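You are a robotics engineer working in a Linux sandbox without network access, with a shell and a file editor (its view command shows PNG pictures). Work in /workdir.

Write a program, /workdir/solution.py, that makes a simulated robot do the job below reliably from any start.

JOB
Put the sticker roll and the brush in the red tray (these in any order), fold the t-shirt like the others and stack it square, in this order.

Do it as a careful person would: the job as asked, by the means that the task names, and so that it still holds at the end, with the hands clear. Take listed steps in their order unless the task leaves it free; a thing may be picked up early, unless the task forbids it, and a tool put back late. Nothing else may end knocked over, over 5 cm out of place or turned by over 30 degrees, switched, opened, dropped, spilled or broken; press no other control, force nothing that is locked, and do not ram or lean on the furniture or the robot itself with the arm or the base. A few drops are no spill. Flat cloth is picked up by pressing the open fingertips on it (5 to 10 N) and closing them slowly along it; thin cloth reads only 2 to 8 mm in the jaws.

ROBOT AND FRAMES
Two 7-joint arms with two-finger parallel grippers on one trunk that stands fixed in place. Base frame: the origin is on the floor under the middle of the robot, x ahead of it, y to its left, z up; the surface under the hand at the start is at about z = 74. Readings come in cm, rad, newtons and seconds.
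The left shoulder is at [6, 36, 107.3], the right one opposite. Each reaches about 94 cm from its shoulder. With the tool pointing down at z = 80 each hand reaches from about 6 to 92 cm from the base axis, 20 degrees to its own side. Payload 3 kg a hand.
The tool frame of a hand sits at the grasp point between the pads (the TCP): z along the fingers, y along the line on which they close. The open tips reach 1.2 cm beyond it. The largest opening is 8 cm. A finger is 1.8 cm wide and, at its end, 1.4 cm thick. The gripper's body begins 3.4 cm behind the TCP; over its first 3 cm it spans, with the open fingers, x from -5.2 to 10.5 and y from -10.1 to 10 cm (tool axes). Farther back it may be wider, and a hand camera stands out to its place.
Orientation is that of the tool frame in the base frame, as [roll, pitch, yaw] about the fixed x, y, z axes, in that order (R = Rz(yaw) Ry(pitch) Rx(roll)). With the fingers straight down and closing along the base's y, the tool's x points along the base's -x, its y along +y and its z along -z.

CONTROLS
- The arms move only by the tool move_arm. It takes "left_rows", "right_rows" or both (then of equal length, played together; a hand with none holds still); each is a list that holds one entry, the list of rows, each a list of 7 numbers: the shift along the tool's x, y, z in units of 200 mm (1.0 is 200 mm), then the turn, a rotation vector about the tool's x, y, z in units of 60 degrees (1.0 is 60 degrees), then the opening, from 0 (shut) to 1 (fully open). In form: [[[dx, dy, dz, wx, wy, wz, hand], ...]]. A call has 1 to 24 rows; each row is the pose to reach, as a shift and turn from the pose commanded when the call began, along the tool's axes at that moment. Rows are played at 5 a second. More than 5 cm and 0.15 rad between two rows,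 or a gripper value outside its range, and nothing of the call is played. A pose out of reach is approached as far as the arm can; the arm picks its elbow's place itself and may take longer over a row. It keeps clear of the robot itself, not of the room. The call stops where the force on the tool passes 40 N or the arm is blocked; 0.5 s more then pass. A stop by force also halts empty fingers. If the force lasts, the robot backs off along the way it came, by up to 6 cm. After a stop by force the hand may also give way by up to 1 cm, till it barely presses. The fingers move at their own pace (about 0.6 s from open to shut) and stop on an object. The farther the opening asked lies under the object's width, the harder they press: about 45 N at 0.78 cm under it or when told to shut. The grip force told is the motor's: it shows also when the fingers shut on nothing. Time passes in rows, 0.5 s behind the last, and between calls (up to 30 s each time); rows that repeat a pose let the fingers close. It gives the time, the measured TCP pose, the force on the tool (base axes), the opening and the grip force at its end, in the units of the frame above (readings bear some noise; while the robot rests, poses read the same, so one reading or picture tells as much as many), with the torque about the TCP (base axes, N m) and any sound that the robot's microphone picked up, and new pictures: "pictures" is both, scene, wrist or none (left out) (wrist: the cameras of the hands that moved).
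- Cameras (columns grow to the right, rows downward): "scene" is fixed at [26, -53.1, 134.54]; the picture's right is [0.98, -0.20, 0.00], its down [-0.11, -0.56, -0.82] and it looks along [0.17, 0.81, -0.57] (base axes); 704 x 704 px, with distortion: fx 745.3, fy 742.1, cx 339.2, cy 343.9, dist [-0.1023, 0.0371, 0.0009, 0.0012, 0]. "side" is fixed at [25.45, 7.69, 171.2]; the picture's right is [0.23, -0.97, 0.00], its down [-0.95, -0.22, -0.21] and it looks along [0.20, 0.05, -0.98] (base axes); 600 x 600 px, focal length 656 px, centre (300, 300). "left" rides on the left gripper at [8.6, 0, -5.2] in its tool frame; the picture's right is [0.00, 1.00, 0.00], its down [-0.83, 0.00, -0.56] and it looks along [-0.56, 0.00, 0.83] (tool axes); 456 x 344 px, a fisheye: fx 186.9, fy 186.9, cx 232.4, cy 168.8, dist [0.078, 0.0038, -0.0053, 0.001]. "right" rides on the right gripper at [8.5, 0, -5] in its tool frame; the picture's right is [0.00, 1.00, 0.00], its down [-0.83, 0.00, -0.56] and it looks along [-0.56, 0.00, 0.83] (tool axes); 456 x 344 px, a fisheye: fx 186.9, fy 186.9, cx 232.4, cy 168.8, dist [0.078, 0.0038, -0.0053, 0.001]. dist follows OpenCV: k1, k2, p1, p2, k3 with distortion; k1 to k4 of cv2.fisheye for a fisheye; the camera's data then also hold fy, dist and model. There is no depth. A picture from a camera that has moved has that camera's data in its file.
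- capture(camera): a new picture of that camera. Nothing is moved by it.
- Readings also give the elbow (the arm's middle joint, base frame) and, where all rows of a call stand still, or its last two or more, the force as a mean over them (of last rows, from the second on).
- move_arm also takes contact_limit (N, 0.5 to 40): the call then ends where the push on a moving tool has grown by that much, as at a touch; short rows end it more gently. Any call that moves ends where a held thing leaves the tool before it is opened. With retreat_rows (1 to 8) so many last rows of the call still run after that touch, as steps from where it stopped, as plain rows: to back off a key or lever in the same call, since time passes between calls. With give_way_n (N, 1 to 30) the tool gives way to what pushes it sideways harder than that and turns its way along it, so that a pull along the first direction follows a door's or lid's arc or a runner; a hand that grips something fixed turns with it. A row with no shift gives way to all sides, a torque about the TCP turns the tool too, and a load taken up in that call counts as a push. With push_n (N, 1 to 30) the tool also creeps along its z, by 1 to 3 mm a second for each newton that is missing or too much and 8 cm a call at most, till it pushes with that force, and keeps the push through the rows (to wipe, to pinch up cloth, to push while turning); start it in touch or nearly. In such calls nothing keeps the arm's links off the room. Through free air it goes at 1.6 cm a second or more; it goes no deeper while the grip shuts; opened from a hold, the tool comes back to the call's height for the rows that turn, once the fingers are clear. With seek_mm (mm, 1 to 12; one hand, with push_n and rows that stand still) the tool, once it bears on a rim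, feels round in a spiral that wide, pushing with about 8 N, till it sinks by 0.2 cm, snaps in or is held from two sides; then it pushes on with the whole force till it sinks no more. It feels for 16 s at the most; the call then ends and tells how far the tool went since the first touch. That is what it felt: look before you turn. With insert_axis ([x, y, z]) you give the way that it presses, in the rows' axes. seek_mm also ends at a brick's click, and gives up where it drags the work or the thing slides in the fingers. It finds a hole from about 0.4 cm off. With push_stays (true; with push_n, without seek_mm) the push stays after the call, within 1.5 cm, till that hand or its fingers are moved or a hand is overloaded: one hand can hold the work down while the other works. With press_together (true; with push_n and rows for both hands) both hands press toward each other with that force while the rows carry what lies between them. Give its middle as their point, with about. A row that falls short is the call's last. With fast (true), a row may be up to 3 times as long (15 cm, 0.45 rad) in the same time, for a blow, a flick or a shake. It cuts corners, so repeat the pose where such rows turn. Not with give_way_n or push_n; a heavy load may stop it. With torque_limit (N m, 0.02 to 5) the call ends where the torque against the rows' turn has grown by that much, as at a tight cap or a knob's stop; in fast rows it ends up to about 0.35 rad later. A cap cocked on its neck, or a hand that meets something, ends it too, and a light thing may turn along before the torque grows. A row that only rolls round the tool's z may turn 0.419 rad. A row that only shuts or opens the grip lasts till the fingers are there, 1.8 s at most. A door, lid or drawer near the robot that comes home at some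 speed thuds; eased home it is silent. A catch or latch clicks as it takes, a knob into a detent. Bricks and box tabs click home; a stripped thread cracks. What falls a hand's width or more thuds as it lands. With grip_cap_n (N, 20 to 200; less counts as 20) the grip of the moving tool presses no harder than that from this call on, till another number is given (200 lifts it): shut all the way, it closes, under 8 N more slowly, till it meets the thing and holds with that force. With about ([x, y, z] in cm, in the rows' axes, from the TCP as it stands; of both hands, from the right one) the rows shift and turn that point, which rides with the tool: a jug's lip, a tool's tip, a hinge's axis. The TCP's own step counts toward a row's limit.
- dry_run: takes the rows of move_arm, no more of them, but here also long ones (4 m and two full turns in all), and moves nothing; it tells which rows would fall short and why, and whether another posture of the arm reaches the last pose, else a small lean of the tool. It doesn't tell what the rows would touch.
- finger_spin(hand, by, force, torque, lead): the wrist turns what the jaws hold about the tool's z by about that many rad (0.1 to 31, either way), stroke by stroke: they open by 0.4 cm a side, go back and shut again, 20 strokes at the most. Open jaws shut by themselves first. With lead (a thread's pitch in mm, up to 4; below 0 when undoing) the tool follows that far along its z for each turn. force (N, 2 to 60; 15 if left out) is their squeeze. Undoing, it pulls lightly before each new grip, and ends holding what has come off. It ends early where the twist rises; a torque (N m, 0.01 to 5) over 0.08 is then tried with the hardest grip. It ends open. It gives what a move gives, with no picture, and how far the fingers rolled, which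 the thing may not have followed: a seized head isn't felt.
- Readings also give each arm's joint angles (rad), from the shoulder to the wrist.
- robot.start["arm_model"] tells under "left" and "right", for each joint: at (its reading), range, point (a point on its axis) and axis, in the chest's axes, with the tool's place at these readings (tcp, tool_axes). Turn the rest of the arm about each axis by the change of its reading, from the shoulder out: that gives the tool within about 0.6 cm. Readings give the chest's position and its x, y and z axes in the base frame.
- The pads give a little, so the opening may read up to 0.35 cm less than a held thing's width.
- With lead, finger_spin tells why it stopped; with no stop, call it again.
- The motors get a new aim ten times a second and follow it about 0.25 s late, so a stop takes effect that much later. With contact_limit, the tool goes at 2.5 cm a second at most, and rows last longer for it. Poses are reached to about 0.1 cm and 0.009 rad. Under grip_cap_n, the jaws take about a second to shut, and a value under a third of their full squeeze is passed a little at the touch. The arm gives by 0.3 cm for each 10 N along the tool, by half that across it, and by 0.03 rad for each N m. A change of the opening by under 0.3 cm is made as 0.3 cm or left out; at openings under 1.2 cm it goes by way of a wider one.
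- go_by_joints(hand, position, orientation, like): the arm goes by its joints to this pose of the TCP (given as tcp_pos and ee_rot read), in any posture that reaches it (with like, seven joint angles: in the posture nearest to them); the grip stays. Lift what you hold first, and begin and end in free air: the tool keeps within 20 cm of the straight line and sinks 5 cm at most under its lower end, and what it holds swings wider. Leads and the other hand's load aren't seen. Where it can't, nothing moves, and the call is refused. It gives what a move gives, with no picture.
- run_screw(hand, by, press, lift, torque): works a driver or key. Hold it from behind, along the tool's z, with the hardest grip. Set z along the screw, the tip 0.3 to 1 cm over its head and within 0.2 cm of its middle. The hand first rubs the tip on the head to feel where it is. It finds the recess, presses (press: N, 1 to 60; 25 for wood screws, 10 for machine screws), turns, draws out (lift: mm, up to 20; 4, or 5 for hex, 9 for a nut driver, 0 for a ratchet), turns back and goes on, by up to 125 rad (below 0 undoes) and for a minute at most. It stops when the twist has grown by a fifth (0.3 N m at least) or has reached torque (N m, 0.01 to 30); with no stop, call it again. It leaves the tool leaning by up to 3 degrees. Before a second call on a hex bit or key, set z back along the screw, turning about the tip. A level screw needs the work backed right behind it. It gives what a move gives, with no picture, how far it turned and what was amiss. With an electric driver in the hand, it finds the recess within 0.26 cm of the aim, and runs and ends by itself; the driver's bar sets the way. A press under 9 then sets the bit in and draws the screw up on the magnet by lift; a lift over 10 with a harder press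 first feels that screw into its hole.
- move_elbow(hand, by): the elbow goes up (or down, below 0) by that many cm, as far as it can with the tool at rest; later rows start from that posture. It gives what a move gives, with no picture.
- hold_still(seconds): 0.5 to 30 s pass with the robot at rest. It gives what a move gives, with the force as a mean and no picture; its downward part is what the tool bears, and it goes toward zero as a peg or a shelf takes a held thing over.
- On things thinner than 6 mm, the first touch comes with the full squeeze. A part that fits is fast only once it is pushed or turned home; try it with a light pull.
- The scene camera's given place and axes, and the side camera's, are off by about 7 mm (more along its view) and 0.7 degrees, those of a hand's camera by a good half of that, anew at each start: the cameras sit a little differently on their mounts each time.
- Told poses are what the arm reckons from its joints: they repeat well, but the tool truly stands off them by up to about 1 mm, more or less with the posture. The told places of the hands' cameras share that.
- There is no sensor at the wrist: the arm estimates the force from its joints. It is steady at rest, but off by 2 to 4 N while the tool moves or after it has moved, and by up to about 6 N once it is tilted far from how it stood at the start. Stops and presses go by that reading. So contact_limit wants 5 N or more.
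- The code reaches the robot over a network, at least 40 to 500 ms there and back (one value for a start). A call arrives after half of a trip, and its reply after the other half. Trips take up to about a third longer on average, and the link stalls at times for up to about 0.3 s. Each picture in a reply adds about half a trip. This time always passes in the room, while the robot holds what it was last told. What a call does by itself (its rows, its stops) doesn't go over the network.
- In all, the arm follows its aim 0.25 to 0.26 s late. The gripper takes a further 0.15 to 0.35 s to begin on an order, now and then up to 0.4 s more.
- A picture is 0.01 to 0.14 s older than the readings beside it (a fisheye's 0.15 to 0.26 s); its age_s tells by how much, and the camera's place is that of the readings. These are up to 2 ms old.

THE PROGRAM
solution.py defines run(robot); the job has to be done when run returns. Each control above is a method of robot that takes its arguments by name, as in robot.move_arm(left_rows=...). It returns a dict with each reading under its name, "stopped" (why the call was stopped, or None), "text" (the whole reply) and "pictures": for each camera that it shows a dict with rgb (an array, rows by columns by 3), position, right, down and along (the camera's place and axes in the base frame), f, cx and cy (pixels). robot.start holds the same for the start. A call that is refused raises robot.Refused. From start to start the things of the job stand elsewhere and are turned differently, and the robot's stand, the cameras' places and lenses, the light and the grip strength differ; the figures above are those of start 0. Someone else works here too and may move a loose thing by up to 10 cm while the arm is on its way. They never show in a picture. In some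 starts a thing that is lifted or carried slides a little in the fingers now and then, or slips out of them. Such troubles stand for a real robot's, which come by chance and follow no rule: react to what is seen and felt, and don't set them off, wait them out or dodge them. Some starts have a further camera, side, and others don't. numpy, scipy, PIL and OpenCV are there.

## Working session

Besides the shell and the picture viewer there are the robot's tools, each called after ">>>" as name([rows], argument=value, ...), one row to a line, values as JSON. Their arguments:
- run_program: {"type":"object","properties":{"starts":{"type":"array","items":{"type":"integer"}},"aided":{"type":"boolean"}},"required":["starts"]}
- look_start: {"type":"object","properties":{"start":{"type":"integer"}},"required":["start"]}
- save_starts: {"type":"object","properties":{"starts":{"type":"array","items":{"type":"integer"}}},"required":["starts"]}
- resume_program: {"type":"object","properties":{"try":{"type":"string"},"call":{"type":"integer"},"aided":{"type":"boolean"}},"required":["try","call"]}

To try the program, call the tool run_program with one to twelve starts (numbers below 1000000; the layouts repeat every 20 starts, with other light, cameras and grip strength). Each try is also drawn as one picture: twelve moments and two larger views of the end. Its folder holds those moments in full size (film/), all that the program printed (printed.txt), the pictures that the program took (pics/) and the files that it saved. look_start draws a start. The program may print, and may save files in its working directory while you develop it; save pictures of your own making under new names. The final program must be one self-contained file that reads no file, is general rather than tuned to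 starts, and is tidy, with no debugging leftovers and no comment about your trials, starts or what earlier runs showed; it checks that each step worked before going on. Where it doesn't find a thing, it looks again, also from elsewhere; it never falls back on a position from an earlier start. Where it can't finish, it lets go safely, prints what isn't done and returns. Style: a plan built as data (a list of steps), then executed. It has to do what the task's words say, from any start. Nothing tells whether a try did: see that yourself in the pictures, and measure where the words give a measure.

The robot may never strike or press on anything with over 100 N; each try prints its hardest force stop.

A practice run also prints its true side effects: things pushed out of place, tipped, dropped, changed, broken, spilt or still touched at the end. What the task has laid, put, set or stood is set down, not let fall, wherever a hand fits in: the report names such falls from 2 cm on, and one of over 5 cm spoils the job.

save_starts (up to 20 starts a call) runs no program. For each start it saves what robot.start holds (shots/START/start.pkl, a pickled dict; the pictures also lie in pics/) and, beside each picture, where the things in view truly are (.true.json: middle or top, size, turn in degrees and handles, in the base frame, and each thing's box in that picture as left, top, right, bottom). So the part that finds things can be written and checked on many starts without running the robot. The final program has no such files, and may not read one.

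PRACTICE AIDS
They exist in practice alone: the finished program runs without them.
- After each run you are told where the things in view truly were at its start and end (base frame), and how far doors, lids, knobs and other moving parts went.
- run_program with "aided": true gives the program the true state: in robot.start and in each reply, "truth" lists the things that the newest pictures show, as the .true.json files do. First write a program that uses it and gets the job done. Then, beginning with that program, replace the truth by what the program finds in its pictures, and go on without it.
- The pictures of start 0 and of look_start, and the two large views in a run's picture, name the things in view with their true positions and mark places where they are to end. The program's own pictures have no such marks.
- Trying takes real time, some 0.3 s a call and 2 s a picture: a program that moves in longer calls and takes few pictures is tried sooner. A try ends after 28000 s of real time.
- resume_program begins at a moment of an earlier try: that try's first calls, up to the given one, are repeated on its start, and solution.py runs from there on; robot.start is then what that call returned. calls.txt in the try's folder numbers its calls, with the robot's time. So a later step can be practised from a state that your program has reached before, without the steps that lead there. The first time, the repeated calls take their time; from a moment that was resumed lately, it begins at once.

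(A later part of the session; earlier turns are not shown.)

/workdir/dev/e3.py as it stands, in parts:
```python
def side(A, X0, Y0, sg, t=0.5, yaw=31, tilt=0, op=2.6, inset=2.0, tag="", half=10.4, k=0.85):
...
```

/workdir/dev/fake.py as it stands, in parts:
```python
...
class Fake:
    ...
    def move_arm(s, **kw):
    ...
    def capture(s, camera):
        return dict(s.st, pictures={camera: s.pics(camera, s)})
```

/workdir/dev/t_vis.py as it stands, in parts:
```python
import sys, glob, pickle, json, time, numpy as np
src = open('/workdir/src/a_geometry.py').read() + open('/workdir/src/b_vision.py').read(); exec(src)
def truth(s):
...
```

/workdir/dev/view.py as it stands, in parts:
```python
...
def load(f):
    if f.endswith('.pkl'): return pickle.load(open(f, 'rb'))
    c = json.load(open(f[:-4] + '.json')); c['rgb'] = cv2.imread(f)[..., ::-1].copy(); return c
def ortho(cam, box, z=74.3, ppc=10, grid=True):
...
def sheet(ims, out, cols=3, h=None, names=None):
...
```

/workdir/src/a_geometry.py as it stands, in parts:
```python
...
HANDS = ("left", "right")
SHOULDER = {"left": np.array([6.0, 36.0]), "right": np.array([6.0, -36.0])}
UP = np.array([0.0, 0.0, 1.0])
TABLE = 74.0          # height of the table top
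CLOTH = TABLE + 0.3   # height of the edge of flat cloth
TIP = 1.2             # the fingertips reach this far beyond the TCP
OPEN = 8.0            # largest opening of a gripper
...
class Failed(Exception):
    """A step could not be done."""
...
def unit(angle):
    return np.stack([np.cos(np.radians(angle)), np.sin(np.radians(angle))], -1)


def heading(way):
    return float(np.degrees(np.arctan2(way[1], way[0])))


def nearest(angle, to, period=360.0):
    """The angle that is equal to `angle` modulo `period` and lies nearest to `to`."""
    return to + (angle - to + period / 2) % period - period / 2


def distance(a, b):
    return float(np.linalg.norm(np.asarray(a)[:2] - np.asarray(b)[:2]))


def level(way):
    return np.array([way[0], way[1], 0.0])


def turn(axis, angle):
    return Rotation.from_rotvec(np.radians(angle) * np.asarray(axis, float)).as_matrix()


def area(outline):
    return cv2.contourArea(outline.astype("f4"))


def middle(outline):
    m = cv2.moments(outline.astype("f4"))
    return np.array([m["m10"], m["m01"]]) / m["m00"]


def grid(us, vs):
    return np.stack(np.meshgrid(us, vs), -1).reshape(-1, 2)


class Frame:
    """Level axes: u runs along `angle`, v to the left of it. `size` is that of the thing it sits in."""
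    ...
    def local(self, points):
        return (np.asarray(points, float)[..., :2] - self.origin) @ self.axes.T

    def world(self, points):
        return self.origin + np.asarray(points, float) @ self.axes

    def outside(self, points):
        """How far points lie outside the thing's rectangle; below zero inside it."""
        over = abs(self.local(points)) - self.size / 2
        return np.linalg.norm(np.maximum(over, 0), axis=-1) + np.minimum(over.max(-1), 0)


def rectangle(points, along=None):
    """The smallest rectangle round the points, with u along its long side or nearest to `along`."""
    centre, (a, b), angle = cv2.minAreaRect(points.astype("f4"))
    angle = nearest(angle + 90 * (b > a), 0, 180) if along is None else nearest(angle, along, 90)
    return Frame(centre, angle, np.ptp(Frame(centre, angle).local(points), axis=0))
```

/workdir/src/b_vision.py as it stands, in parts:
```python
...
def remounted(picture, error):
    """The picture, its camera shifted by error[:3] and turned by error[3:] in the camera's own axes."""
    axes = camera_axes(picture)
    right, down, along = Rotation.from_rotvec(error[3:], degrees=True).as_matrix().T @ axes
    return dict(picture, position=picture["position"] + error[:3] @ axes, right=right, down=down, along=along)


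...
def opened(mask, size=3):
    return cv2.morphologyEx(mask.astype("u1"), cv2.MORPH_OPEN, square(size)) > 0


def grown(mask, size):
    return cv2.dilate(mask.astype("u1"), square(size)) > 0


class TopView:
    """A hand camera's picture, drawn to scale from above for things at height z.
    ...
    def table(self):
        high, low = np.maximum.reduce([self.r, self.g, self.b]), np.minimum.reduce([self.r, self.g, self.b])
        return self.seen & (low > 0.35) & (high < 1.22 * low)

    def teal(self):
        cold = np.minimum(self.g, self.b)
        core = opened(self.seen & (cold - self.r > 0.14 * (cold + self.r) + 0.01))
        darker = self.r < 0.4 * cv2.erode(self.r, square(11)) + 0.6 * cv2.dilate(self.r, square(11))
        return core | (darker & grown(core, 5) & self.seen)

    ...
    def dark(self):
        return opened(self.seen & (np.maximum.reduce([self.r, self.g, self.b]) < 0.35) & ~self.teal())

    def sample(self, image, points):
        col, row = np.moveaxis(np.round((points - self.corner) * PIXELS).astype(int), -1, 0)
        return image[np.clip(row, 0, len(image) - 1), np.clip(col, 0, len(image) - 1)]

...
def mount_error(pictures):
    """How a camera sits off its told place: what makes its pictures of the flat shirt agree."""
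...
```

View /workdir/v/a.jpg

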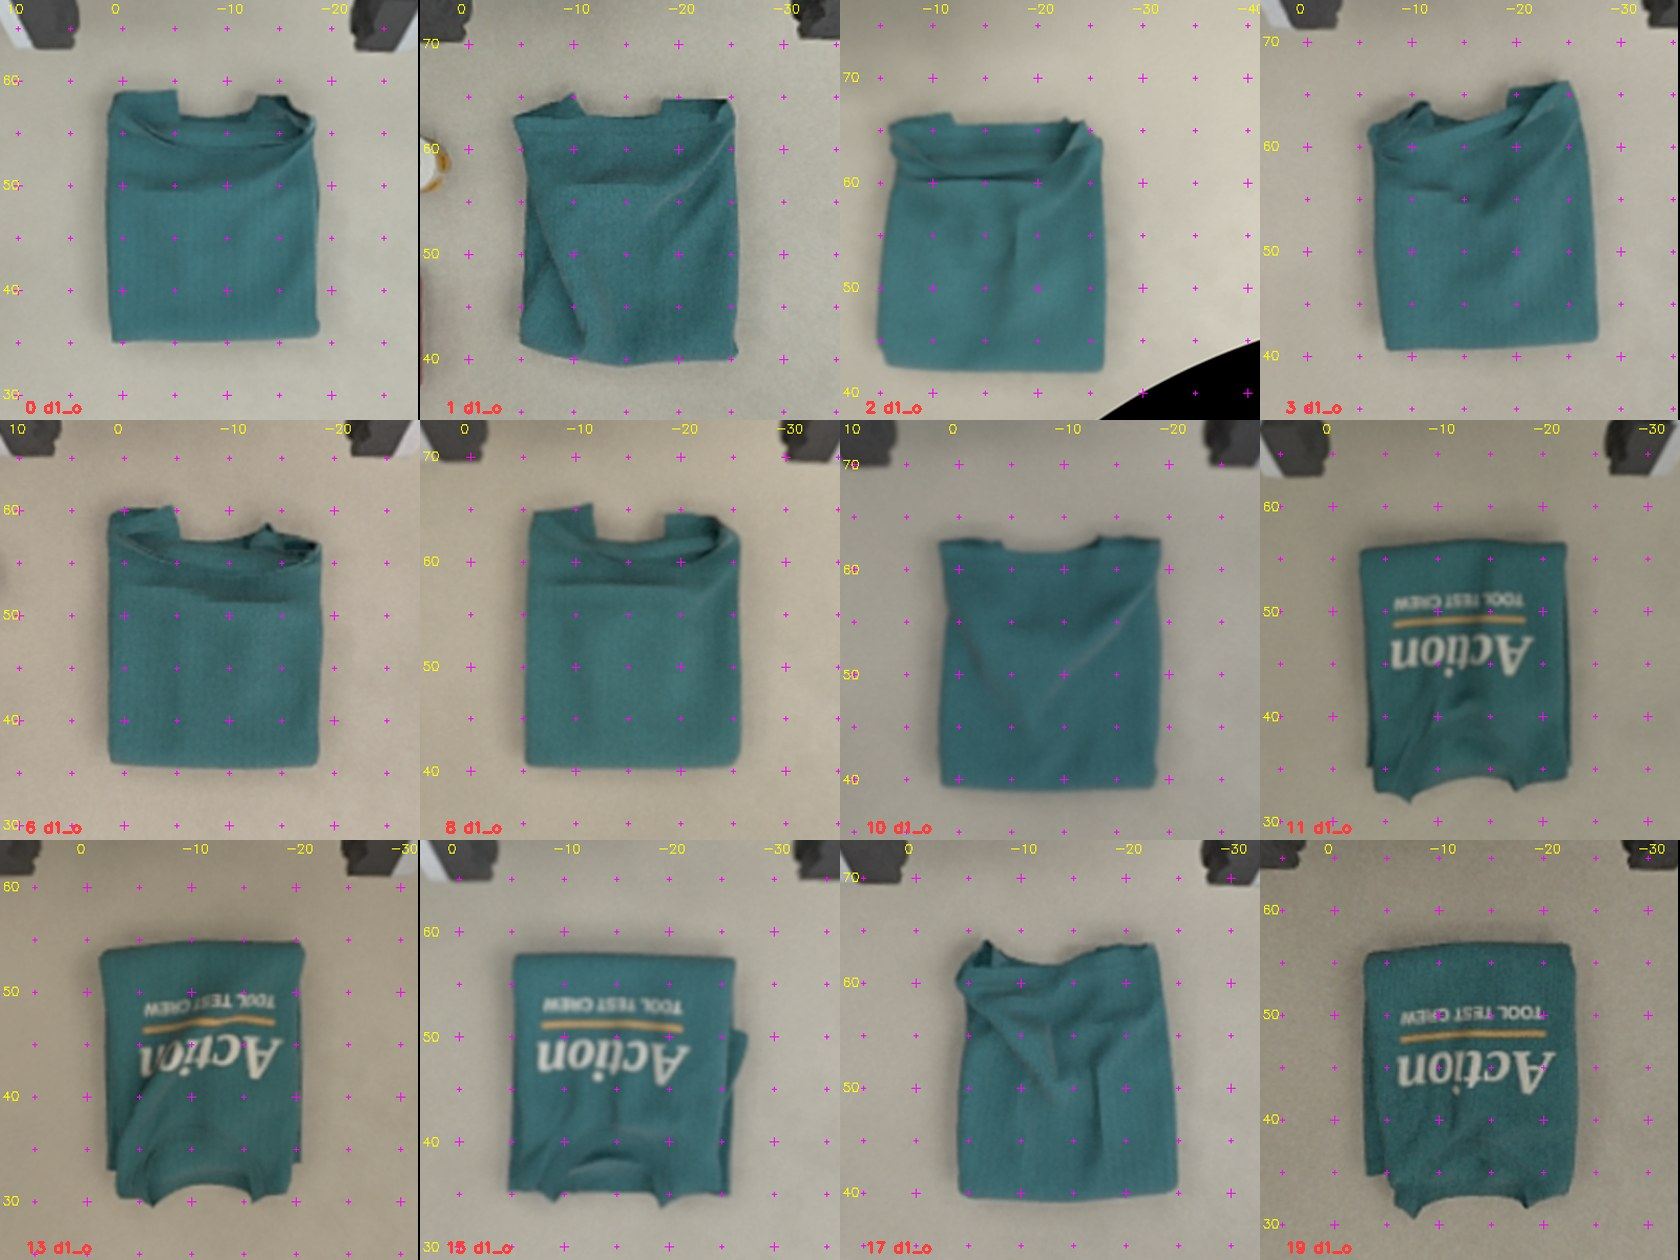

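```bash
cd /workdir; cat > src/c_cloth_vision.py <<'E'
def find_obstacles(pictures):
    """Points at the feet of tall dark things: large dark patches that no picture shows as table."""
    views = [TopView(picture, TABLE) for picture in pictures]
    points = [np.zeros((0, 2))]
    for view in views:
        points += [outline[::3] for outline in view.outlines(view.dark() & view.clear, 60)]
    points = np.vstack(points)
    for view in views:
        points = points[~view.sample(~grown(~view.table(), 9), points)]
    return points


def find_cloth(picture, near, z=CLOTH):
    """The outline of the piece of cloth that lies at this place."""
    view = TopView(picture, z)
    outlines = [outline for outline in view.outlines(view.teal(), 250) if distance(middle(outline), near) < 18]
    return min(outlines, key=lambda outline: distance(middle(outline), near), default=None)


def find_pile(picture, shirt):
    """The pile of folded shirts, with u toward their collars: the print lies at the other end."""
    view = TopView(picture, PILE - 0.5)
    for outline in view.outlines(view.teal(), 300):
        pile = rectangle(outline)
        ink = view.xy[view.inside(outline, 0.7) & ~view.teal()]
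        if area(outline) < 700 and pile.size[0] < 30 and len(ink) > 100 and distance(pile.origin, shirt) > 15:
            return rectangle(outline, heading(pile.origin - ink.mean(0)))
    return None


def body_frame(outline):
    """A shirt's frame: the origin in the middle of the hem, which faces the robot, and u toward the collar."""
    hull = cv2.approxPolyDP(cv2.convexHull(outline.astype("f4")), 0.5, True)[:, 0].astype(float)
    sides = np.roll(hull, -1, 0) - hull
    centres, inward = hull + sides / 2, sides[:, ::-1] * [-1, 1]
    inward *= np.sign(np.sum(inward * (middle(outline) - centres), axis=1, keepdims=True))
    hem = np.argmax(inward[:, 0])
    body = Frame(centres[hem], heading(inward[hem]))
    for _ in range(2):
        u, v = body.local(outline).T
        flanks = [(u > 4) & (u < 24) & (side * v > 4) for side in (LEFT, RIGHT)]
        if min(flank.sum() for flank in flanks) < 30:
            raise Failed("the shirt has no straight sides")
        left, right = (np.polyfit(u[flank], v[flank], 1) for flank in flanks)
        (slope, offset), width = (left + right) / 2, np.polyval(left - right, 8)
        start = np.median(u[(u < 4) & (abs(v - offset) < width / 2 - 1.5)])
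        angle = body.angle + np.degrees(np.arctan(slope))
        body = Frame(body.world([start, offset]), angle, (u.max() - start, width))
    return body


def find_cuff(outline, body, side):
    """The two corners of the sleeve's opening, as u and distance from the body's axis; None if it is folded in."""
    points = body.local(outline) * [1, side]
    points = points[points[:, 1] > body.size[1] / 2 + 2.0]
    if len(points) < 40:
        return None
    return points[np.argmax(points @ unit(160))], points[np.argmax(points @ unit(80))]


def find_print(picture, outline, z):
    """The orange line on a shirt's chest, with u toward the collar, where the larger letters stand."""
    view = TopView(picture, z)
    inside = view.inside(outline, 0.7)
    line = view.xy[inside & (view.r > 1.3 * view.b) & (view.r > view.g)]
    letters = view.xy[inside & (view.r > 0.5) & (view.r < 1.15 * view.b)]
    if len(line) < 40 or len(letters) < 40:
        return None
    across = heading(cv2.fitLine(line.astype("f4"), cv2.DIST_HUBER, 0, 0.01, 0.01)[:2, 0])
    return Frame(line.mean(0), nearest(across + 90, heading(letters.mean(0) - line.mean(0)), 180))


E
cat > src/d_motion.py <<'E'
# ---------------------------------------------------------------- moving

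Pose = namedtuple("Pose", "position rotation opening", defaults=(None, None, None))   # None: as before


def tool(yaw, pitch=0.0):
    """Fingers down, closing across the direction `yaw`; the camera stands out against that direction."""
    return turn(UP, yaw) @ turn([0, 1, 0], pitch) @ np.diag([-1.0, 1.0, -1.0])


def yaw_of(hand, rotation):
    return nearest(heading(rotation[:, 1]) - 90, WRIST[hand])


def tips_at(hand, xy, z, rotation, opening=None):
    """The pose that puts the fingertips there, leaning where the place is very far or very near."""
    way = np.asarray(xy) - SHOULDER[hand]
    reach = np.linalg.norm(way)
    lean = np.clip(3.0 * (reach - FAR), 0, 25) - np.clip(2.4 * (NEAR - reach), 0, 20)
    axis = np.cross(level(way / reach), UP)
    share = axis @ rotation[:, 1]
    if abs(share) > 0.5:    # leaning about the closing line keeps both fingertips level
        axis, lean = rotation[:, 1], np.clip(lean / share, -30, 30)
    rotation = turn(axis, lean) @ rotation
    return Pose(np.array([*xy, z]) - TIP * rotation[:, 2], rotation, opening)


def eye_at(hand, xy, z, yaw=0.0):
    """The pose in which the hand's camera looks down from there, or from as near to it as the arm allows."""
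    way = np.asarray(xy, float) - SHOULDER[hand]
    reach = np.linalg.norm(way)
    rotation = tool(yaw, 28)
    place = SHOULDER[hand] + way / reach * np.clip(reach, 35, 68)
    return Pose(np.array([*place, z]) - rotation @ CAMERA, rotation, OPEN)


def split(hand, pose):
    """A pose as seven numbers that can be blended without taking the wrist past its stop."""
    yaw = yaw_of(hand, pose.rotation)
    lean = Rotation.from_matrix(tool(yaw).T @ pose.rotation).as_rotvec()
    return np.array([*pose.position, np.radians(yaw), *lean, pose.opening])


def joined(numbers):
    rotation = tool(np.degrees(numbers[3])) @ Rotation.from_rotvec(numbers[4:7]).as_matrix()
    return Pose(numbers[:3], rotation, numbers[7])


class Arms:
    """The robot's controls, in terms of poses in the base frame."""

    def __init__(self, robot):
        self.robot, self.reading = robot, dict(robot.start)
        self.opening = {hand: OPEN for hand in HANDS}
        self.mount = {hand: np.zeros(6) for hand in HANDS}

    def pose(self, hand):
        rotation = Rotation.from_euler("xyz", self.reading[hand + "_ee_rot"]).as_matrix()
        return Pose(np.array(self.reading[hand + "_tcp_pos"], float), rotation, self.opening[hand])

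    def tips(self, hand):
        pose = self.pose(hand)
        return pose.position + TIP * pose.rotation[:, 2]

    def width(self, hand):
        return self.reading[hand + "_gripper_width"]

    def shifted(self, hand, by, opening=None):
        return Pose(self.pose(hand).position + by, None, opening)

    def picture(self, hand):
        return remounted(self.robot.capture(camera=hand)["pictures"][hand], self.mount[hand])

    def play(self, poses, **options):
        """One call of move_arm, with a row for each pose. Returns why it was stopped, if it was."""
        for hand, way in poses.items():
            here, axes, _ = self.pose(hand)
            options[hand + "_rows"] = [[np.r_[axes.T @ (pose.position - here) / 20,
                                              Rotation.from_matrix(axes.T @ pose.rotation).as_rotvec() * 3 / np.pi,
                                              np.clip(pose.opening / OPEN, 0, 1)].tolist() for pose in way]]
        self.reading.update(self.robot.move_arm(**options))
        self.opening.update({hand: way[-1].opening for hand, way in poses.items()})
        return self.reading["stopped"]

    def rows(self, ways, step):
        """The ways of the hands, played together, in steps short enough for a row."""
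        last = {hand: self.pose(hand) for hand in ways}
        rows = {hand: [] for hand in ways}
        for k in range(max(map(len, ways.values()))):
            legs = {}
            for hand, way in ways.items():
                goal = Pose(*(old if new is None else new for old, new in zip(last[hand], way[min(k, len(way) - 1)])))
                legs[hand] = split(hand, last[hand]), split(hand, goal) - split(hand, last[hand])
                last[hand] = goal
            count = max(max(np.linalg.norm(change[:3]) / step, (abs(change[3]) + np.linalg.norm(change[4:7])) / 0.145)
                        for _, change in legs.values())
            count = max(1, int(np.ceil(count - 0.02)))
            for hand, (start, change) in legs.items():
                rows[hand] += [joined(start + change * (n + 1) / count) for n in range(count)]
        return rows

    def move(self, ways, step=4.5, touch=None):
        """Take each hand through its poses. With `touch` (N), stop at a contact and tell whether there was one."""
        ways = {hand: way if isinstance(way, list) else [way] for hand, way in ways.items()}
        options = {"contact_limit": touch} if touch else {}
        for _ in range(12):
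            rows = self.rows(ways, step)
            turned = np.max([[abs(yaw_of(hand, pose.rotation) - yaw_of(hand, way[0].rotation)) for pose in way]
                             for hand, way in rows.items()], axis=0)
            count = min(24, int(np.sum(np.maximum.accumulate(turned) < 150)))
            stopped = self.play({hand: way[:count] for hand, way in rows.items()}, **options)
            if stopped and touch:
                return True
            if stopped:
                raise Failed(f"the arm was stopped ({stopped})")
            ways = {hand: way[count:] for hand, way in rows.items()}
            if not any(ways.values()):
                return False
        raise Failed("the arm does not get there")

    def reach(self, ways, step=4.5):
        """Move, and make sure that the hands have arrived."""
        self.move(ways, step)
        for hand, way in ways.items():
            goal = way[-1] if isinstance(way, list) else way
            if np.linalg.norm(self.pose(hand).position - goal.position) > 1.0:
                raise Failed(f"the {hand} hand does not reach {goal.position.round()}")

    def travel(self, goals):
        """Go to poses by way of a height at which the hands clear everything low."""
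        ways = {}
        for hand, goal in goals.items():
            tips = self.tips(hand)
            upright = tool(yaw_of(hand, self.pose(hand).rotation))
            rise = tips_at(hand, tips[:2], CLEAR, upright) if tips[2] < CLEAR - 1 else Pose()
            above = goal._replace(position=goal.position + UP * max(0, CLEAR + TIP - goal.position[2]))
            ways[hand] = [rise, above, goal]
        self.move(ways)

    def look(self, hand, xy, z, yaw=0.0, **others):
        self.travel({hand: eye_at(hand, xy, z, yaw), **others})
        return self.picture(hand)


E
cat > src/e_tray.py <<'E'
# ---------------------------------------------------------------- the survey

class Job:
    """What has been found out so far."""

    def __init__(self, robot):
        self.arms = Arms(robot)
        self.places = {}          # where the tray and the small things were last seen
        self.obstacles = None
        self.shirt = None         # the frame of the shirt as it lies now
        self.flat_width = None    # the width of its body before folding
        self.pile = None


def survey(job):
    """Look over the table with both hands, which also tells how their cameras are mounted."""
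    arms, pictures = job.arms, {hand: [] for hand in HANDS}
    arms.mount = {hand: np.zeros(6) for hand in HANDS}
    for lookouts in SURVEY:
        arms.travel({hand: eye_at(hand, *lookouts[hand]) for hand in HANDS})
        for hand in HANDS:
            pictures[hand].append(arms.picture(hand))
    for hand in HANDS:
        arms.mount[hand] = mount_error(pictures[hand])
        pictures[hand] = [remounted(picture, arms.mount[hand]) for picture in pictures[hand]]
    job.obstacles = find_obstacles(pictures["left"])
    for picture in reversed(pictures["left"]):
        note_things(job, picture)
    view = TopView(pictures["right"][-1], CLOTH)
    outlines = view.outlines(view.teal(), 1000)
    if not outlines:
        raise Failed("no shirt lies spread on the table")
    job.shirt = body_frame(outlines[0])
    job.flat_width = job.shirt.size[1]
    job.pile = next(filter(None, (find_pile(picture, middle(outlines[0])) for picture in pictures["right"])), None)
    arms.travel({"right": PARK["right"]})


# ---------------------------------------------------------------- the tray

FINDERS = {"tray": find_tray, "brush": find_brush, "roll": find_roll}
SIZES = {"tray": (17.0, 12.0), "brush": (8.5, 3.4), "roll": (5.2, 5.2)}
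GRASP = TABLE + 0.8       # height of the fingertips on a thing that stands on the table
FLOOR = 0.4               # the tray's floor lies this far over the table
CARRY = 4.4               # a thing is carried just over the tray's rim
HAND_SHAPE = np.vstack([grid(np.linspace(-3.3, 3.3, 3), np.linspace(-10.1, 10.1, 11)),
                        grid(np.linspace(-12.0, 5.2, 9), np.linspace(-3.5, 3.5, 3))])


def note_things(job, picture):
    """Keep the places of the things that the picture shows, and return their names."""
    found = {name: find(picture) for name, find in FINDERS.items()}
    found = {name: Frame(place.origin, place.angle, SIZES[name]) for name, place in found.items() if place}
    job.places.update(found)
    return set(found)


def locate(job, name):
    """Find a thing and measure it from straight above."""
    arms, lookouts = job.arms, list(SEARCH)
    known = name in job.places
    for _ in range(len(lookouts) + 4):
        if known:
            expected = job.places[name].origin
            known = name in note_things(job, arms.look("left", expected, 102))
            if known and distance(job.places[name].origin, expected) < 3.0:
                return job.places[name]
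        elif lookouts:
            known = name in note_things(job, arms.look("left", *lookouts.pop(0)))
    raise Failed(f"the {name} is not to be seen")


def gap_to(job, name, points):
    """How far the points keep from a thing, which may be round."""
    place = job.places[name]
    if name == "roll":
        return np.linalg.norm(points - place.origin, axis=1).min() - place.size[0] / 2
    return place.outside(points).min()


def contour(name, place):
    if name == "roll":
        return place.origin + unit(np.arange(0, 360, 20)) * place.size[0] / 2
    return place.world(grid(np.linspace(-0.5, 0.5, 7), (-0.5, 0.5)) * place.size)


def fingers(jaws, opening):
    """The corners of both fingers, up to the height of the things on the table."""
    inner, outer = opening / 2, opening / 2 + 2.1
    return jaws.world(grid((-0.9, 0.9), (-outer, -inner, inner, outer)))


def in_tray(job, name):
    return job.places["tray"].outside(contour(name, job.places[name])).max() < -0.2


def plan_grasp(job, name, opening):
    """Where the jaws go: across the thing and near its middle, with room for the fingers and the hand."""
    place = job.places[name]
    if name == "roll":
        options = [(place.origin, yaw, 0.0) for yaw in range(-130, 51, 10)]
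    else:
        options = [(place.world([slide, 0]), nearest(place.angle + way, WRIST["left"]) + twist,
                    0.3 * abs(slide) + 0.05 * abs(twist))
                   for way in (0, 180) for slide in (0, -1.2, 1.2, -2.4, 2.4) for twist in (0, -7, 7, -14, 14)]
    tall = cKDTree(job.obstacles) if len(job.obstacles) else None

    def cost(option):
        jaws = Frame(*option[:2])
        tips = fingers(jaws, opening)
        gaps = [gap_to(job, other, tips) for other in job.places if other not in (name, "tray")]
        gaps.append(abs(job.places["tray"].outside(tips)).min())
        room = tall.query(jaws.world(HAND_SHAPE))[0].min() if tall else np.inf
        wrist = abs(jaws.angle + 40)
        return option[2] + 2 * max(0, 1.2 - min(gaps)) + 2 * max(0, 2.5 - room) + 0.002 * wrist + max(0, wrist - 125)

    return Frame(*min(options, key=cost)[:2])


def plan_slot(job, name, jaws):
    """Where the jaws set the thing down: at one end of the tray, leaving the other end to the other thing."""
    tray, held = job.places["tray"], job.places[name]
    others = [other for other in job.places if other not in (name, "tray") and in_tray(job, other)]
    offset = [jaws.local(held.origin)[0], 0]
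    turns = range(0, 360, 15) if name == "roll" else (90, 270)
    shifts = np.linspace(-4, 4, 17) if others else (-3.1, 3.1)
    options = [Frame(tray.world([u, 0]), nearest(tray.angle + angle, WRIST["left"]), held.size)
               for u in shifts for angle in turns]

    def grip(slot):
        return Frame(slot.world(np.negative(offset)), slot.angle)

    def cost(slot):
        points = np.vstack([contour(name, slot), fingers(grip(slot), held.size[1] + 1.0)])
        gap = min([-0.6 - tray.outside(points).max()] + [gap_to(job, other, points) for other in others])
        near = max(0, NEAR - distance(slot.origin, SHOULDER["left"]))
        return -min(gap, 1.2) + 0.02 * near + 0.001 * abs(slot.angle - jaws.angle) + max(0, abs(slot.angle + 40) - 110)

    return grip(min(options, key=cost))


def jaws_at(jaws, z, opening=None):
    return tips_at("left", jaws.origin, z, tool(jaws.angle), opening)


def holds(job, name):
    return abs(job.arms.width("left") - SIZES[name][1]) < 0.9


def pick_up(job, name):
    """Grasp the thing, following it if it is moved meanwhile. Returns the jaws' frame, or None at a miss."""
    arms, opening = job.arms, min(OPEN, SIZES[name][1] + 3.0)
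    for attempt in range(4):
        place, jaws = job.places[name], plan_grasp(job, name, opening)
        (arms.travel if attempt == 0 else arms.reach)({"left": jaws_at(jaws, TABLE + 9, opening)})
        seen = FINDERS[name](arms.picture("left"))
        if seen is None:
            return None
        if distance(seen.origin, place.origin) < 0.9 and abs(nearest(seen.angle - place.angle, 0, 180)) < 12:
            break
        job.places[name] = Frame(seen.origin, seen.angle, place.size)
    else:
        return None
    height = GRASP + FLOOR * (job.places["tray"].outside(place.origin) < 0)
    arms.reach({"left": jaws_at(jaws, TABLE + 4.2)})
    if arms.move({"left": jaws_at(jaws, height)}, step=0.4, touch=7):
        return None
    arms.move({"left": [Pose(opening=width) for width in np.linspace(opening, SIZES[name][1] - 0.6, 6)]
               + [Pose(opening=0.0)] * 3})
    return jaws if holds(job, name) else None


def set_down(job, name, jaws, floor):
    """Lower the thing till it stands, and let go. Returns False, still holding it, if it meets something higher."""
    arms = job.arms
    down = [jaws_at(jaws, GRASP + floor + over) for over in (*np.arange(3.6, 0.8, -0.4), *np.arange(0.8, -0.5, -0.2))]
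    arms.move({"left": down}, touch=6)
    if holds(job, name) and arms.tips("left")[2] > GRASP + floor + 1.7:
        arms.move({"left": jaws_at(jaws, GRASP + CARRY)})
        return False
    arms.move({"left": [arms.shifted("left", 0.1 * UP)] + [Pose(opening=SIZES[name][1] + 1.1)] * 5})
    arms.move({"left": jaws_at(jaws, TABLE + 7)}, step=2.0)
    return True


def put_in_tray(job, name):
    arms = job.arms
    for _ in range(6):
        locate(job, "tray")
        locate(job, name)
        if in_tray(job, name):
            return
        jaws = pick_up(job, name)
        if jaws is None:
            arms.move({"left": [Pose(opening=OPEN)] * 4})
            continue
        slot = plan_slot(job, name, jaws)
        try:
            arms.reach({"left": [jaws_at(jaws, GRASP + CARRY), jaws_at(slot, GRASP + CARRY)]}, step=2.5)
        except Failed:
            if holds(job, name):
                raise
        if holds(job, name) and not set_down(job, name, slot, FLOOR):
            arms.reach({"left": jaws_at(jaws, GRASP + CARRY)}, step=2.5)
            if not set_down(job, name, jaws, 0.0):
                raise Failed(f"there is no room to set the {name} down")
        job.places[name] = Frame(arms.tips("left")[:2], 0, SIZES[name])
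    raise Failed(f"the {name} does not stay in the tray")


E
python3 - <<'E'
import re
p='/workdir/src/a_geometry.py'; s=open(p).read()
s=s.replace('''UP = np.array([0.0, 0.0, 1.0])
''','''WRIST = {"left": -60.0, "right": 60.0}     # the middle of each wrist's range of yaw
NEAR, FAR = 31.5, 75.5                     # reach from a shoulder with the fingers straight down
CAMERA = np.array([8.5, 0.0, -5.1])        # a hand camera's place in the tool frame
LEFT, RIGHT = 1, -1
UP = np.array([0.0, 0.0, 1.0])
''').replace('''TIP = 1.2 ''','''PILE = TABLE + 4.0    # height of the top of the pile
CLEAR = TABLE + 16.0  # fingertips at this height clear the things on the table
TIP = 1.2 ''')
open(p,'w').write(s)
E
cat > /tmp/w/ob.py <<'E'
import sys,glob,pickle; sys.path.insert(0,'/workdir/dev')
from view import *
exec(''.join(open(f).read() for f in sorted(glob.glob('/workdir/src/[abc]_*.py'))))
ims=[];names=[]
for r in sorted(glob.glob('/workdir/runs/010*')):
    P=[load(r+'/L%d.pkl'%k) for k in (1,2,3)]; e=mount_error(P); P=[remounted(p,e) for p in P]
    o=find_obstacles(P); im=ortho(P[1],(10,100,-25,70),z=74,ppc=4.4)
    for x,y in o: cv2.circle(im,(int((70-y)*4.4),int((100-x)*4.4)),1,(255,255,0),-1)
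    ims.append(im); names.append(r[-2:])
sheet(ims,'/workdir/v/a.jpg',4,None,names)
E
python3 /tmp/w/ob.py
```

```text
(no output)
```

View /workdir/v/a.jpg

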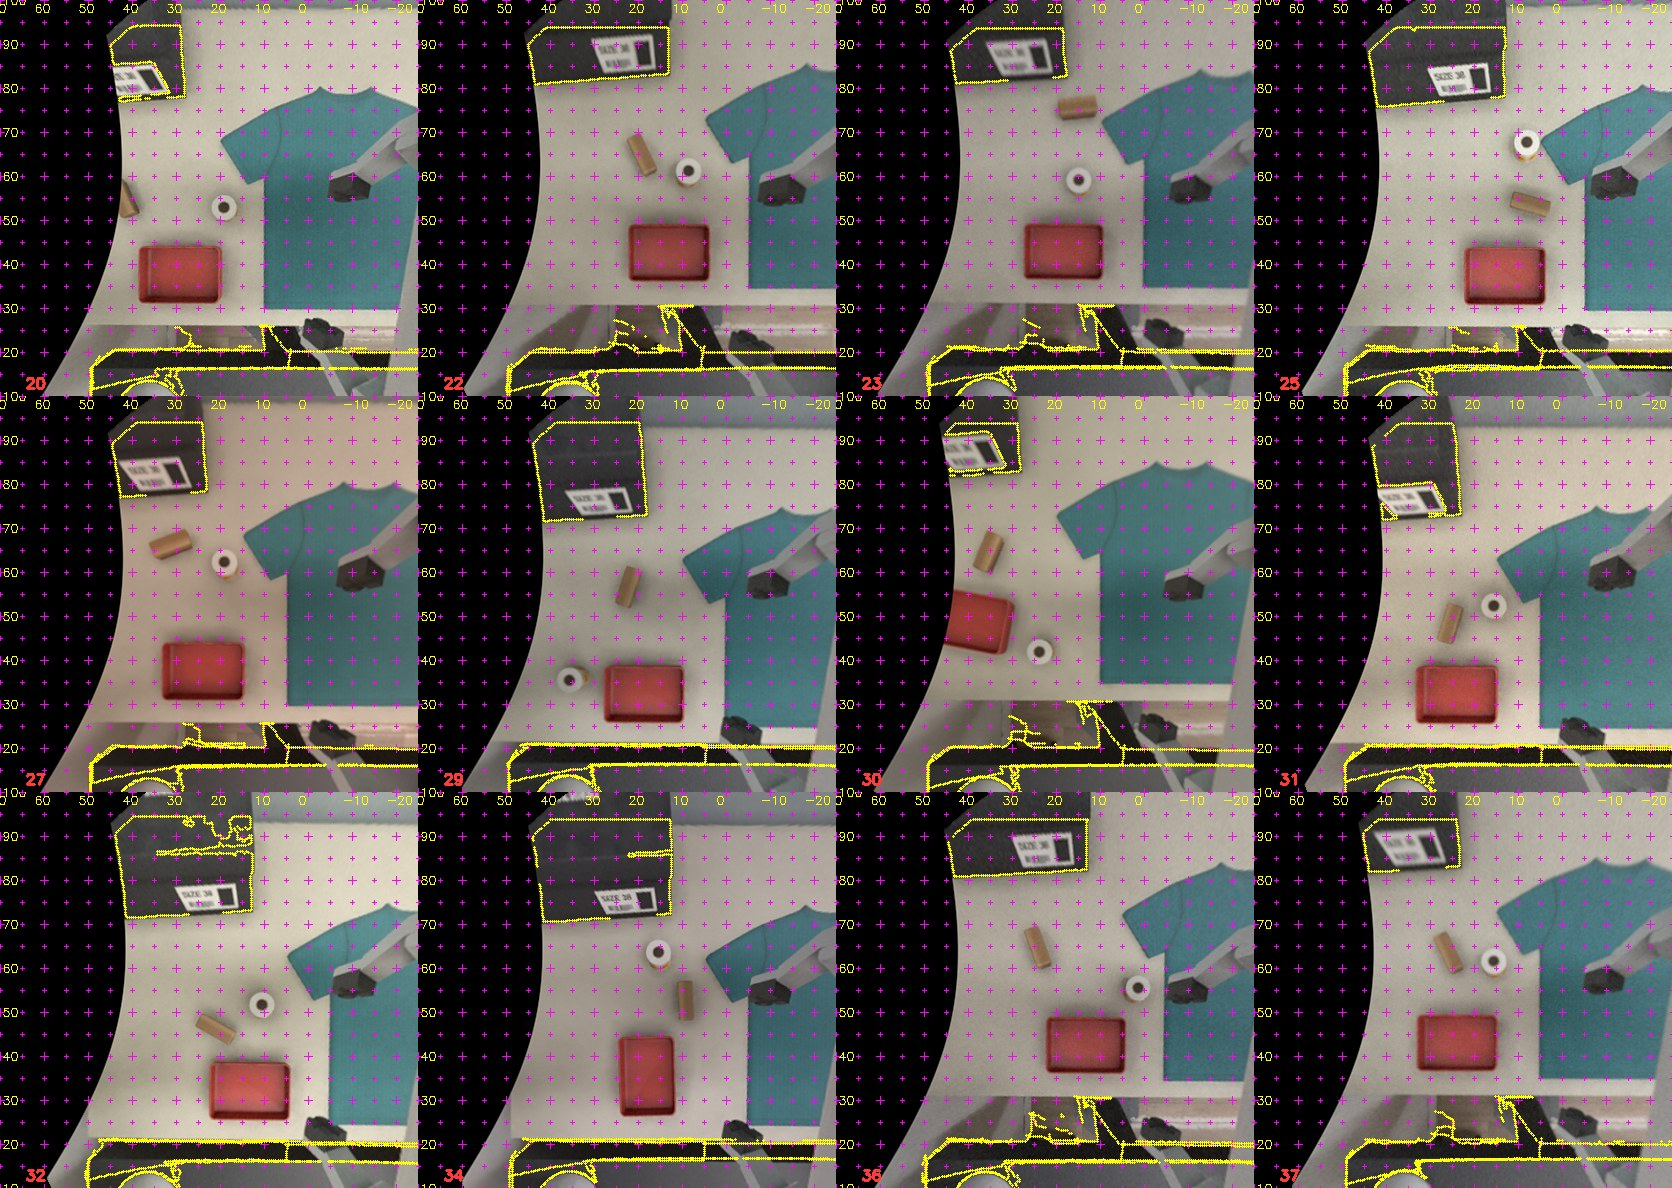

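```bash
cd /workdir; cat > src/f_cloth.py <<'E'
# ---------------------------------------------------------------- the shirt

Pinch = namedtuple("Pinch", "edge outward rotation opening depth")   # the inner finger lands `depth` inside the edge
HELD = 0.06           # jaws that read less than this hold no cloth
SPREAD = 0.5          # each hand pulls an edge taut by this much
LIFT = {True: 16.0, False: 14.0}    # how high the folded shirt's leading edge is held, turning it over or not
TRAIL = 8.0           # the rest follows the hand like a trailer this long
TURN_RADIUS = 6.0
RUN_IN = 16.0         # the straight end of the way onto the pile
STUB = 2.4            # a pinched edge falls this far beyond the fingers


def pinch(arms, pinches, thickness=0.3, push=7):
    """Press the open fingers on the cloth and close them along it, the inner finger staying where it is."""
    for attempt in range(3):
        def over(hand, height):
            edge, outward, rotation, opening, depth = pinches[hand]
            return tips_at(hand, edge - outward * (depth - opening / 2), height, rotation, opening)

        floor = TABLE + thickness
        if attempt == 0:
            arms.travel({hand: over(hand, floor + 5) for hand in pinches})
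        arms.reach({hand: [over(hand, floor + height) for height in (2.5, 1.6, 0.7, 0.3)] for hand in pinches})
        arms.play({hand: [arms.pose(hand)] * 5 for hand in pinches}, push_n=push)
        count = int(np.ceil(4 + 1.1 * max(grip.opening for grip in pinches.values())))
        closing = {}
        for hand, grip in pinches.items():
            position, rotation, opening = arms.pose(hand)
            closing[hand] = [Pose(position - level(grip.outward) * opening / 2 * min(1, k / count), rotation,
                                  opening * max(0, 1 - (k + 1) / count)) for k in range(count + 2)]
        arms.play(closing, push_n=push)
        pinches = {hand: grip._replace(opening=grip.opening + 1, depth=grip.depth + 1)
                   for hand, grip in pinches.items() if arms.width(hand) < HELD}
        if not pinches:
            return
        arms.move({hand: arms.shifted(hand, 2.5 * UP) for hand in pinches})
    raise Failed("the cloth slides out of the fingers")


def carry_cloth(arms, ways, step=3.0):
    arms.move(ways, step)
    if min(arms.width(hand) for hand in ways) < HELD:
        raise Failed("the cloth has slipped out of the fingers")


def let_go(arms, ways, opening, sweep, rise):
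    """Open the hands and stroke the pinched edge flat, each along its way."""
    arms.move({hand: Pose(opening=opening) for hand in ways})
    strokes = {}
    for hand, way in ways.items():
        tips, rotation = arms.tips(hand), tool(yaw_of(hand, arms.pose(hand).rotation))
        strokes[hand] = [tips_at(hand, tips[:2] + way * length, tips[2] + height, rotation)
                         for length, height in ((sweep / 2, rise / 2), (sweep, rise), (sweep + 1, 9))]
    arms.move(strokes, step=2.5)


def see_cloth(job, near, height, z=CLOTH):
    """The cloth's outline, seen from above with the other hand out of the way, or else from higher up."""
    for shift, rise in (((0, 0), 0), ((-6, -8), 6), ((-6, 8), 6)):
        picture = job.arms.look("right", near + shift, height + rise, left=PARK["left"])
        outline = find_cloth(picture, near, z)
        if outline is not None:
            return outline
    raise Failed("the shirt is not to be seen")


def see_shirt(job):
    outline = see_cloth(job, job.shirt.world([job.shirt.size[0] / 2, 0]), 118)
    job.shirt = body_frame(outline)
    return outline


def fold_side(job, side):
    """Fold one side in, with its sleeve, so that the two folds leave the pile's width. The left side comes first."""
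    arms, outline = job.arms, see_shirt(job)
    body, half = job.shirt, job.shirt.size[1] / 2
    cuff = find_cuff(outline, body, side)
    if cuff is None:
        raise Failed("the sleeve is not to be seen")
    wanted = np.clip(job.pile.size[1] + 1.0 if job.pile else 0, 0.57 * job.flat_width, 0.6 * job.flat_width)
    line = wanted / 2 + 0.4 if side == LEFT else wanted + 0.3 - half
    short = -14 - body.origin[1]    # both hands need the shirt in front of the robot
    drag = np.clip(short, 4, 12) if side == LEFT and short > 0.5 else 0.0
    bed = 0.0 if side == LEFT else 0.9

    along = heading(cuff[1] - cuff[0])
    grips = {"left": (np.array([2.6, half]), 0.0, 0.0),
             "right": (cuff[0] + (0.6 if side == LEFT else 0.7) * (cuff[1] - cuff[0]), along, bed)}

    def place(u, v):
        return body.world([u, side * v])

    def outward(angle):
        return unit(body.angle + side * (angle + 90))

    pinch(arms, {hand: Pinch(place(*edge), outward(slant), tool(body.angle + side * slant), 3.0, 3.3)
                 for hand, (edge, slant, _) in grips.items()})
    ways = {}
    for hand, (_, slant, under) in grips.items():
        u, v = body.local(arms.tips(hand)) * [1, side]
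        path = [(v + k * (drag - 1), min(3.6, 7 * k), 0) for k in (0.25, 0.5, 0.75, 1.0) if drag]
        for angle in range(60 if drag else 15, 181, 15):
            across, up = (v - line) * unit(angle)
            path.append((drag + line + across, 0.85 * up + (1.4 + under) * angle / 180, angle / 180))
        ways[hand] = [tips_at(hand, place(u, at), CLOTH + height, tool(body.angle + side * slant * (1 - 2 * done)))
                      for at, height, done in path]
    carry_cloth(arms, ways)
    let_go(arms, {hand: -outward(-slant) for hand, (_, slant, _) in grips.items()}, 3.2, 4.0, 0.6)
    job.shirt = Frame(place(0, drag), body.angle, body.size)


def far_end(picture, strip):
    """How far along the strip its cloth still lies on the table."""
    view = TopView(picture, CLOTH, 60)
    u, v = strip.local(view.xy[opened(view.teal())]).T
    lying = (abs(v) < 8) & (u < strip.size[0] + 2)
    if lying.sum() < 500:
        raise Failed("the shirt's other end is not to be seen")
    return u[lying].max()


def starts_at_collar(strip):
    return distance(strip.world([3, -strip.size[1] / 2 + 2]), SHOULDER["right"]) < NEAR - 2.5


def fold_in_half(job):
    """Lay the hem on the collar or, where the hem is too near to the robot, the collar on the hem."""
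    arms, outline = job.arms, see_shirt(job)
    strip = job.shirt
    length, width = strip.size
    if not 0.48 < width / job.flat_width < 0.68:
        raise Failed(f"the sides are not folded in: the shirt is {width:.0f} cm wide")
    job.face_up = starts_at_collar(strip)
    yaw = {"left": strip.angle - 90, "right": strip.angle + 90}
    across = {"left": width / 2 - 2.4, "right": 2.4 - width / 2}
    inset, hold_at, height, overlap = 0.0, 0.0, 27.0, 3.2
    if job.face_up:
        u, v = strip.local(outline).T
        inset = length - np.mean([u[abs(v - at) < 0.5].max() for at in across.values()])
        strip = Frame(strip.world([length, 0]), strip.angle + 180, strip.size)
        across = {hand: -at for hand, at in across.items()}
        hold_at, height, overlap = 4.0, 19.0, 3.4

    def hands(u, z, apart=0.0, opening=None):
        return {hand: tips_at(hand, strip.world([u, at + np.sign(at) * apart]), z, tool(yaw[hand]), opening)
                for hand, at in across.items()}

    def way(path):
        poses = [hands(*point) for point in path]
        return {hand: [pose[hand] for pose in poses] for hand in HANDS}

    arms.travel(hands(inset + 6, CLEAR + 4, 11, 3.2))
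    pinch(arms, {hand: Pinch(strip.world([inset, at]), -strip.axes[0], tool(yaw[hand]), 3.2, 3.6)
                 for hand, at in across.items()}, thickness=0.7)
    start = inset + 3.6
    carry_cloth(arms, way([(start + (hold_at - start) * k, CLOTH + 0.3 + height * k, SPREAD * k) for k in (0.1, 1, 1)]))
    end = far_end(arms.picture("right"), strip)
    fold = end - length / 2
    radius = end - overlap - inset - fold
    path = [(fold - 4, TABLE + min(height, 0.95 * radius), SPREAD)]
    for angle in (15, 30, 45, 60, 70, 80, 86, 90):
        up, ahead = abs(unit(angle))
        path.append((fold + radius * ahead, TABLE + 2.0 * angle / 90 + 0.9 * radius * up ** 1.3, SPREAD))
    carry_cloth(arms, way(path))
    let_go(arms, {hand: strip.axes[0] for hand in HANDS}, 3.6, 3.5, 1.2)
    arms.move(hands(end, CLEAR + 2, 11))
    job.shirt = Frame(strip.world([end - length / 4, 0]), strip.angle, (length / 2, width))


def curve(start, goal, radius):
    """The shortest way of an arc, a line and an arc between two frames, as a list of frames."""
    options = []
    for first, last in ((LEFT, LEFT), (LEFT, RIGHT), (RIGHT, LEFT), (RIGHT, RIGHT)):
        hub, other = start.world([0, first * radius]), goal.world([0, last * radius])
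        span, cross = distance(hub, other), (first - last) * radius
        if span > abs(cross):
            course = heading(other - hub) + np.degrees(np.arcsin(cross / span))
            turns = first * (first * (course - start.angle) % 360), last * (last * (goal.angle - course) % 360)
            run = np.sqrt(span ** 2 - cross ** 2)
            options.append((np.radians(np.abs(turns).sum()) * radius + run, first, last, hub, other, turns, run))
    _, first, last, hub, other, turns, run = min(options, key=lambda option: option[0])

    def arc(centre, side, angle, by):
        angles = angle + np.linspace(0, by, int(abs(by) / 6) + 2)[1:]
        return [Frame(centre - side * radius * unit(at + 90), at) for at in angles]

    frames = arc(hub, first, start.angle, turns[0])
    frames += straight(frames[-1], run)
    return frames + arc(other, last, frames[-1].angle, turns[1])


def straight(start, length):
    return [Frame(start.world([u, 0]), start.angle) for u in np.linspace(0, length, int(length / 2.5) + 2)[1:]]


def see_pile(job):
    """Measure the pile from straight above."""
    lookouts = [(46, -50), (46, -64), (60, -56)]
    for _ in range(len(lookouts) + 2):
        if job.pile is None and not lookouts:
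            break
        above = job.pile.origin if job.pile else lookouts.pop(0)
        job.pile = find_pile(job.arms.look("right", above, 110, left=PARK["left"]), job.shirt.origin)
        if job.pile and distance(job.pile.origin, above) < 3:
            return job.pile
    raise Failed("the pile is not to be seen")


def stack(job):
    """Take the folded shirt by its fold, turn it face up and draw it onto the pile from the collars' side."""
    arms, turn_over = job.arms, not job.face_up
    folded = rectangle(see_cloth(job, job.shirt.origin, 110, TABLE + 1.0), job.shirt.angle)
    job.shirt = folded
    print("folded", folded.origin.round(1), round(folded.angle, 1), folded.size.round(1))
    pile = see_pile(job)
    print("pile", pile.origin.round(1), round(pile.angle, 1), pile.size.round(1))
    length, lift = folded.size[0], LIFT[turn_over]
    outward, course = -folded.axes[0], nearest(folded.angle, 0, 180)
    yaw = course + 90
    rotation = turn(np.cross(UP, level(outward)), 5) @ tool(yaw)
    pinch(arms, {"right": Pinch(folded.world([-length / 2, 0]), outward, rotation, 4.5, 3.4)}, thickness=0.9, push=8)

    start = Frame(arms.tips("right")[:2], course)
    goal = Frame(pile.world([STUB - length / 2, 0]), pile.angle + 180)
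    hand = straight(start, 2 * length + 3.5 - 1.6 * lift) if turn_over else [start]
    axle = curve(Frame(hand[-1].world([-TRAIL, 0]), course), Frame(goal.world([-TRAIL - RUN_IN, 0]), goal.angle), TURN_RADIUS)
    hand += [Frame(frame.world([TRAIL, 0]), frame.angle) for frame in axle + straight(axle[-1], RUN_IN)]
    gone = np.cumsum([distance(a.origin, b.origin) for a, b in zip([start] + hand, hand)])
    rising = np.sin(np.minimum(gone / 12, 1) * np.pi / 2) ** 0.7 if turn_over else np.minimum(0.3 + gone / 8, 1)
    heights = np.minimum(TABLE + 1 + lift * rising, PILE + 1.8 + 0.9 * (gone[-1] - gone))
    carry_cloth(arms, {"right": [tips_at("right", frame.origin, z, tool(yaw + frame.angle - course))
                                 for frame, z in zip(hand, heights)]})
    let_go(arms, {"right": goal.axes[0]}, 5.0, 3.0, 1.2)


def square_up(job):
    pile = job.pile
    picture = job.arms.look("right", pile.origin, 108)
    outline = find_cloth(picture, pile.origin, PILE + 0.5)
    chest = find_print(picture, outline, PILE + 1.2)
    points = pile.local(outline)
    print("over", (points.max(0) - pile.size / 2).round(1), (-points.min(0) - pile.size / 2).round(1),
          "print", chest and (pile.local(chest.origin).round(1), round(nearest(chest.angle - pile.angle, 0), 1)))


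E
cat > src/g_plan.py <<'E'
# ---------------------------------------------------------------- the plan

# Places and turns from which the hand cameras look: (x, y), z and yaw.
SURVEY = [{"left": ((58, 20), 120, 0), "right": ((52, -48), 118, 0)},
          {"left": ((44, 12), 108, -100), "right": ((46, -36), 112, 120)},
          {"left": ((40, 20), 104, 0), "right": ((57, -20), 120, 0)}]
SEARCH = [((52, 22), 114, 0), ((44, 30), 108, -90), ((64, 14), 108, 0), ((58, 42), 108, -40), ((42, 2), 108, 0)]
PARK = {"left": tips_at("left", (42, 28), TABLE + 23, tool(-30), OPEN),
        "right": tips_at("right", (46, -38), TABLE + 26, tool(0), OPEN)}


def clear_hands(job):
    job.arms.travel(PARK)


def give_up(arms):
    """Lower whatever the hands hold till it rests, let go and lift the hands."""
    for hand in HANDS:
        try:
            if arms.opening[hand] == 0 and arms.width(hand) > HELD:
                tips = arms.tips(hand)
                arms.move({hand: arms.shifted(hand, UP * min(0, GRASP - tips[2]))}, step=0.5, touch=6)
                arms.move({hand: [Pose(opening=min(OPEN, arms.width(hand) + 2))] * 5})
            arms.move({hand: arms.shifted(hand, UP * max(0, CLEAR - arms.tips(hand)[2]))})
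        except (Failed, arms.robot.Refused) as trouble:
            print(f"The {hand} hand could not be freed: {trouble}")


Step = namedtuple("Step", "name action arguments")
PLAN = [
    Step("look over the table", survey, ()),
    Step("put the brush in the tray", put_in_tray, ("brush",)),
    Step("put the sticker roll in the tray", put_in_tray, ("roll",)),
    Step("fold the left side in", fold_side, (LEFT,)),
    Step("fold the right side in", fold_side, (RIGHT,)),
    Step("fold the shirt in half", fold_in_half, ()),
    Step("stack the shirt", stack, ()),
    Step("square it on the pile", square_up, ()),
    Step("clear the hands", clear_hands, ()),
]


def run(robot):
    job = Job(robot)
    for index, step in enumerate(PLAN):
        for _ in range(2):
            try:
                step.action(job, *step.arguments)
                break
            except (Failed, robot.Refused) as trouble:
                print(f"Could not {step.name}: {trouble}")
                give_up(job.arms)
        else:
            print("Not done: " + "; ".join(rest.name for rest in PLAN[index:]))
            return
    print("Done")
E
python3 - <<'E'
p='/workdir/src/e_tray.py'; s=open(p).read()
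s=s.replace('''    job.obstacles = find_obstacles(pictures["left"])
''','').replace('''    job.flat_width = job.shirt.size[1]
''','''    job.flat_width = job.shirt.size[1]
    obstacles = find_obstacles(pictures["left"])
    job.obstacles = obstacles[obstacles[:, 0] > job.shirt.origin[0] + 3]    # nearer ones are the floor and the robot
''').replace('''        self.pile = None
''','''        self.face_up = False      # whether its print lies on top once it is folded
        self.pile = None
''')
open(p,'w').write(s)
E
python3 - <<'E'
import sys,glob; sys.path.insert(0,'/workdir/dev')
from view import *
ims=[];names=[]
for r in sorted(glob.glob('/workdir/runs/010*'))[:8]:
    s=int(r[-2:])%20
    c=load(r+'/R2.pkl'); ims.append(ortho(c,(20,105,-105,-20),z=74,ppc=5)); names.append(r[-2:])
sheet(ims,'/workdir/v/a.jpg',4,None,names)
E
```

```text
(no output)
```

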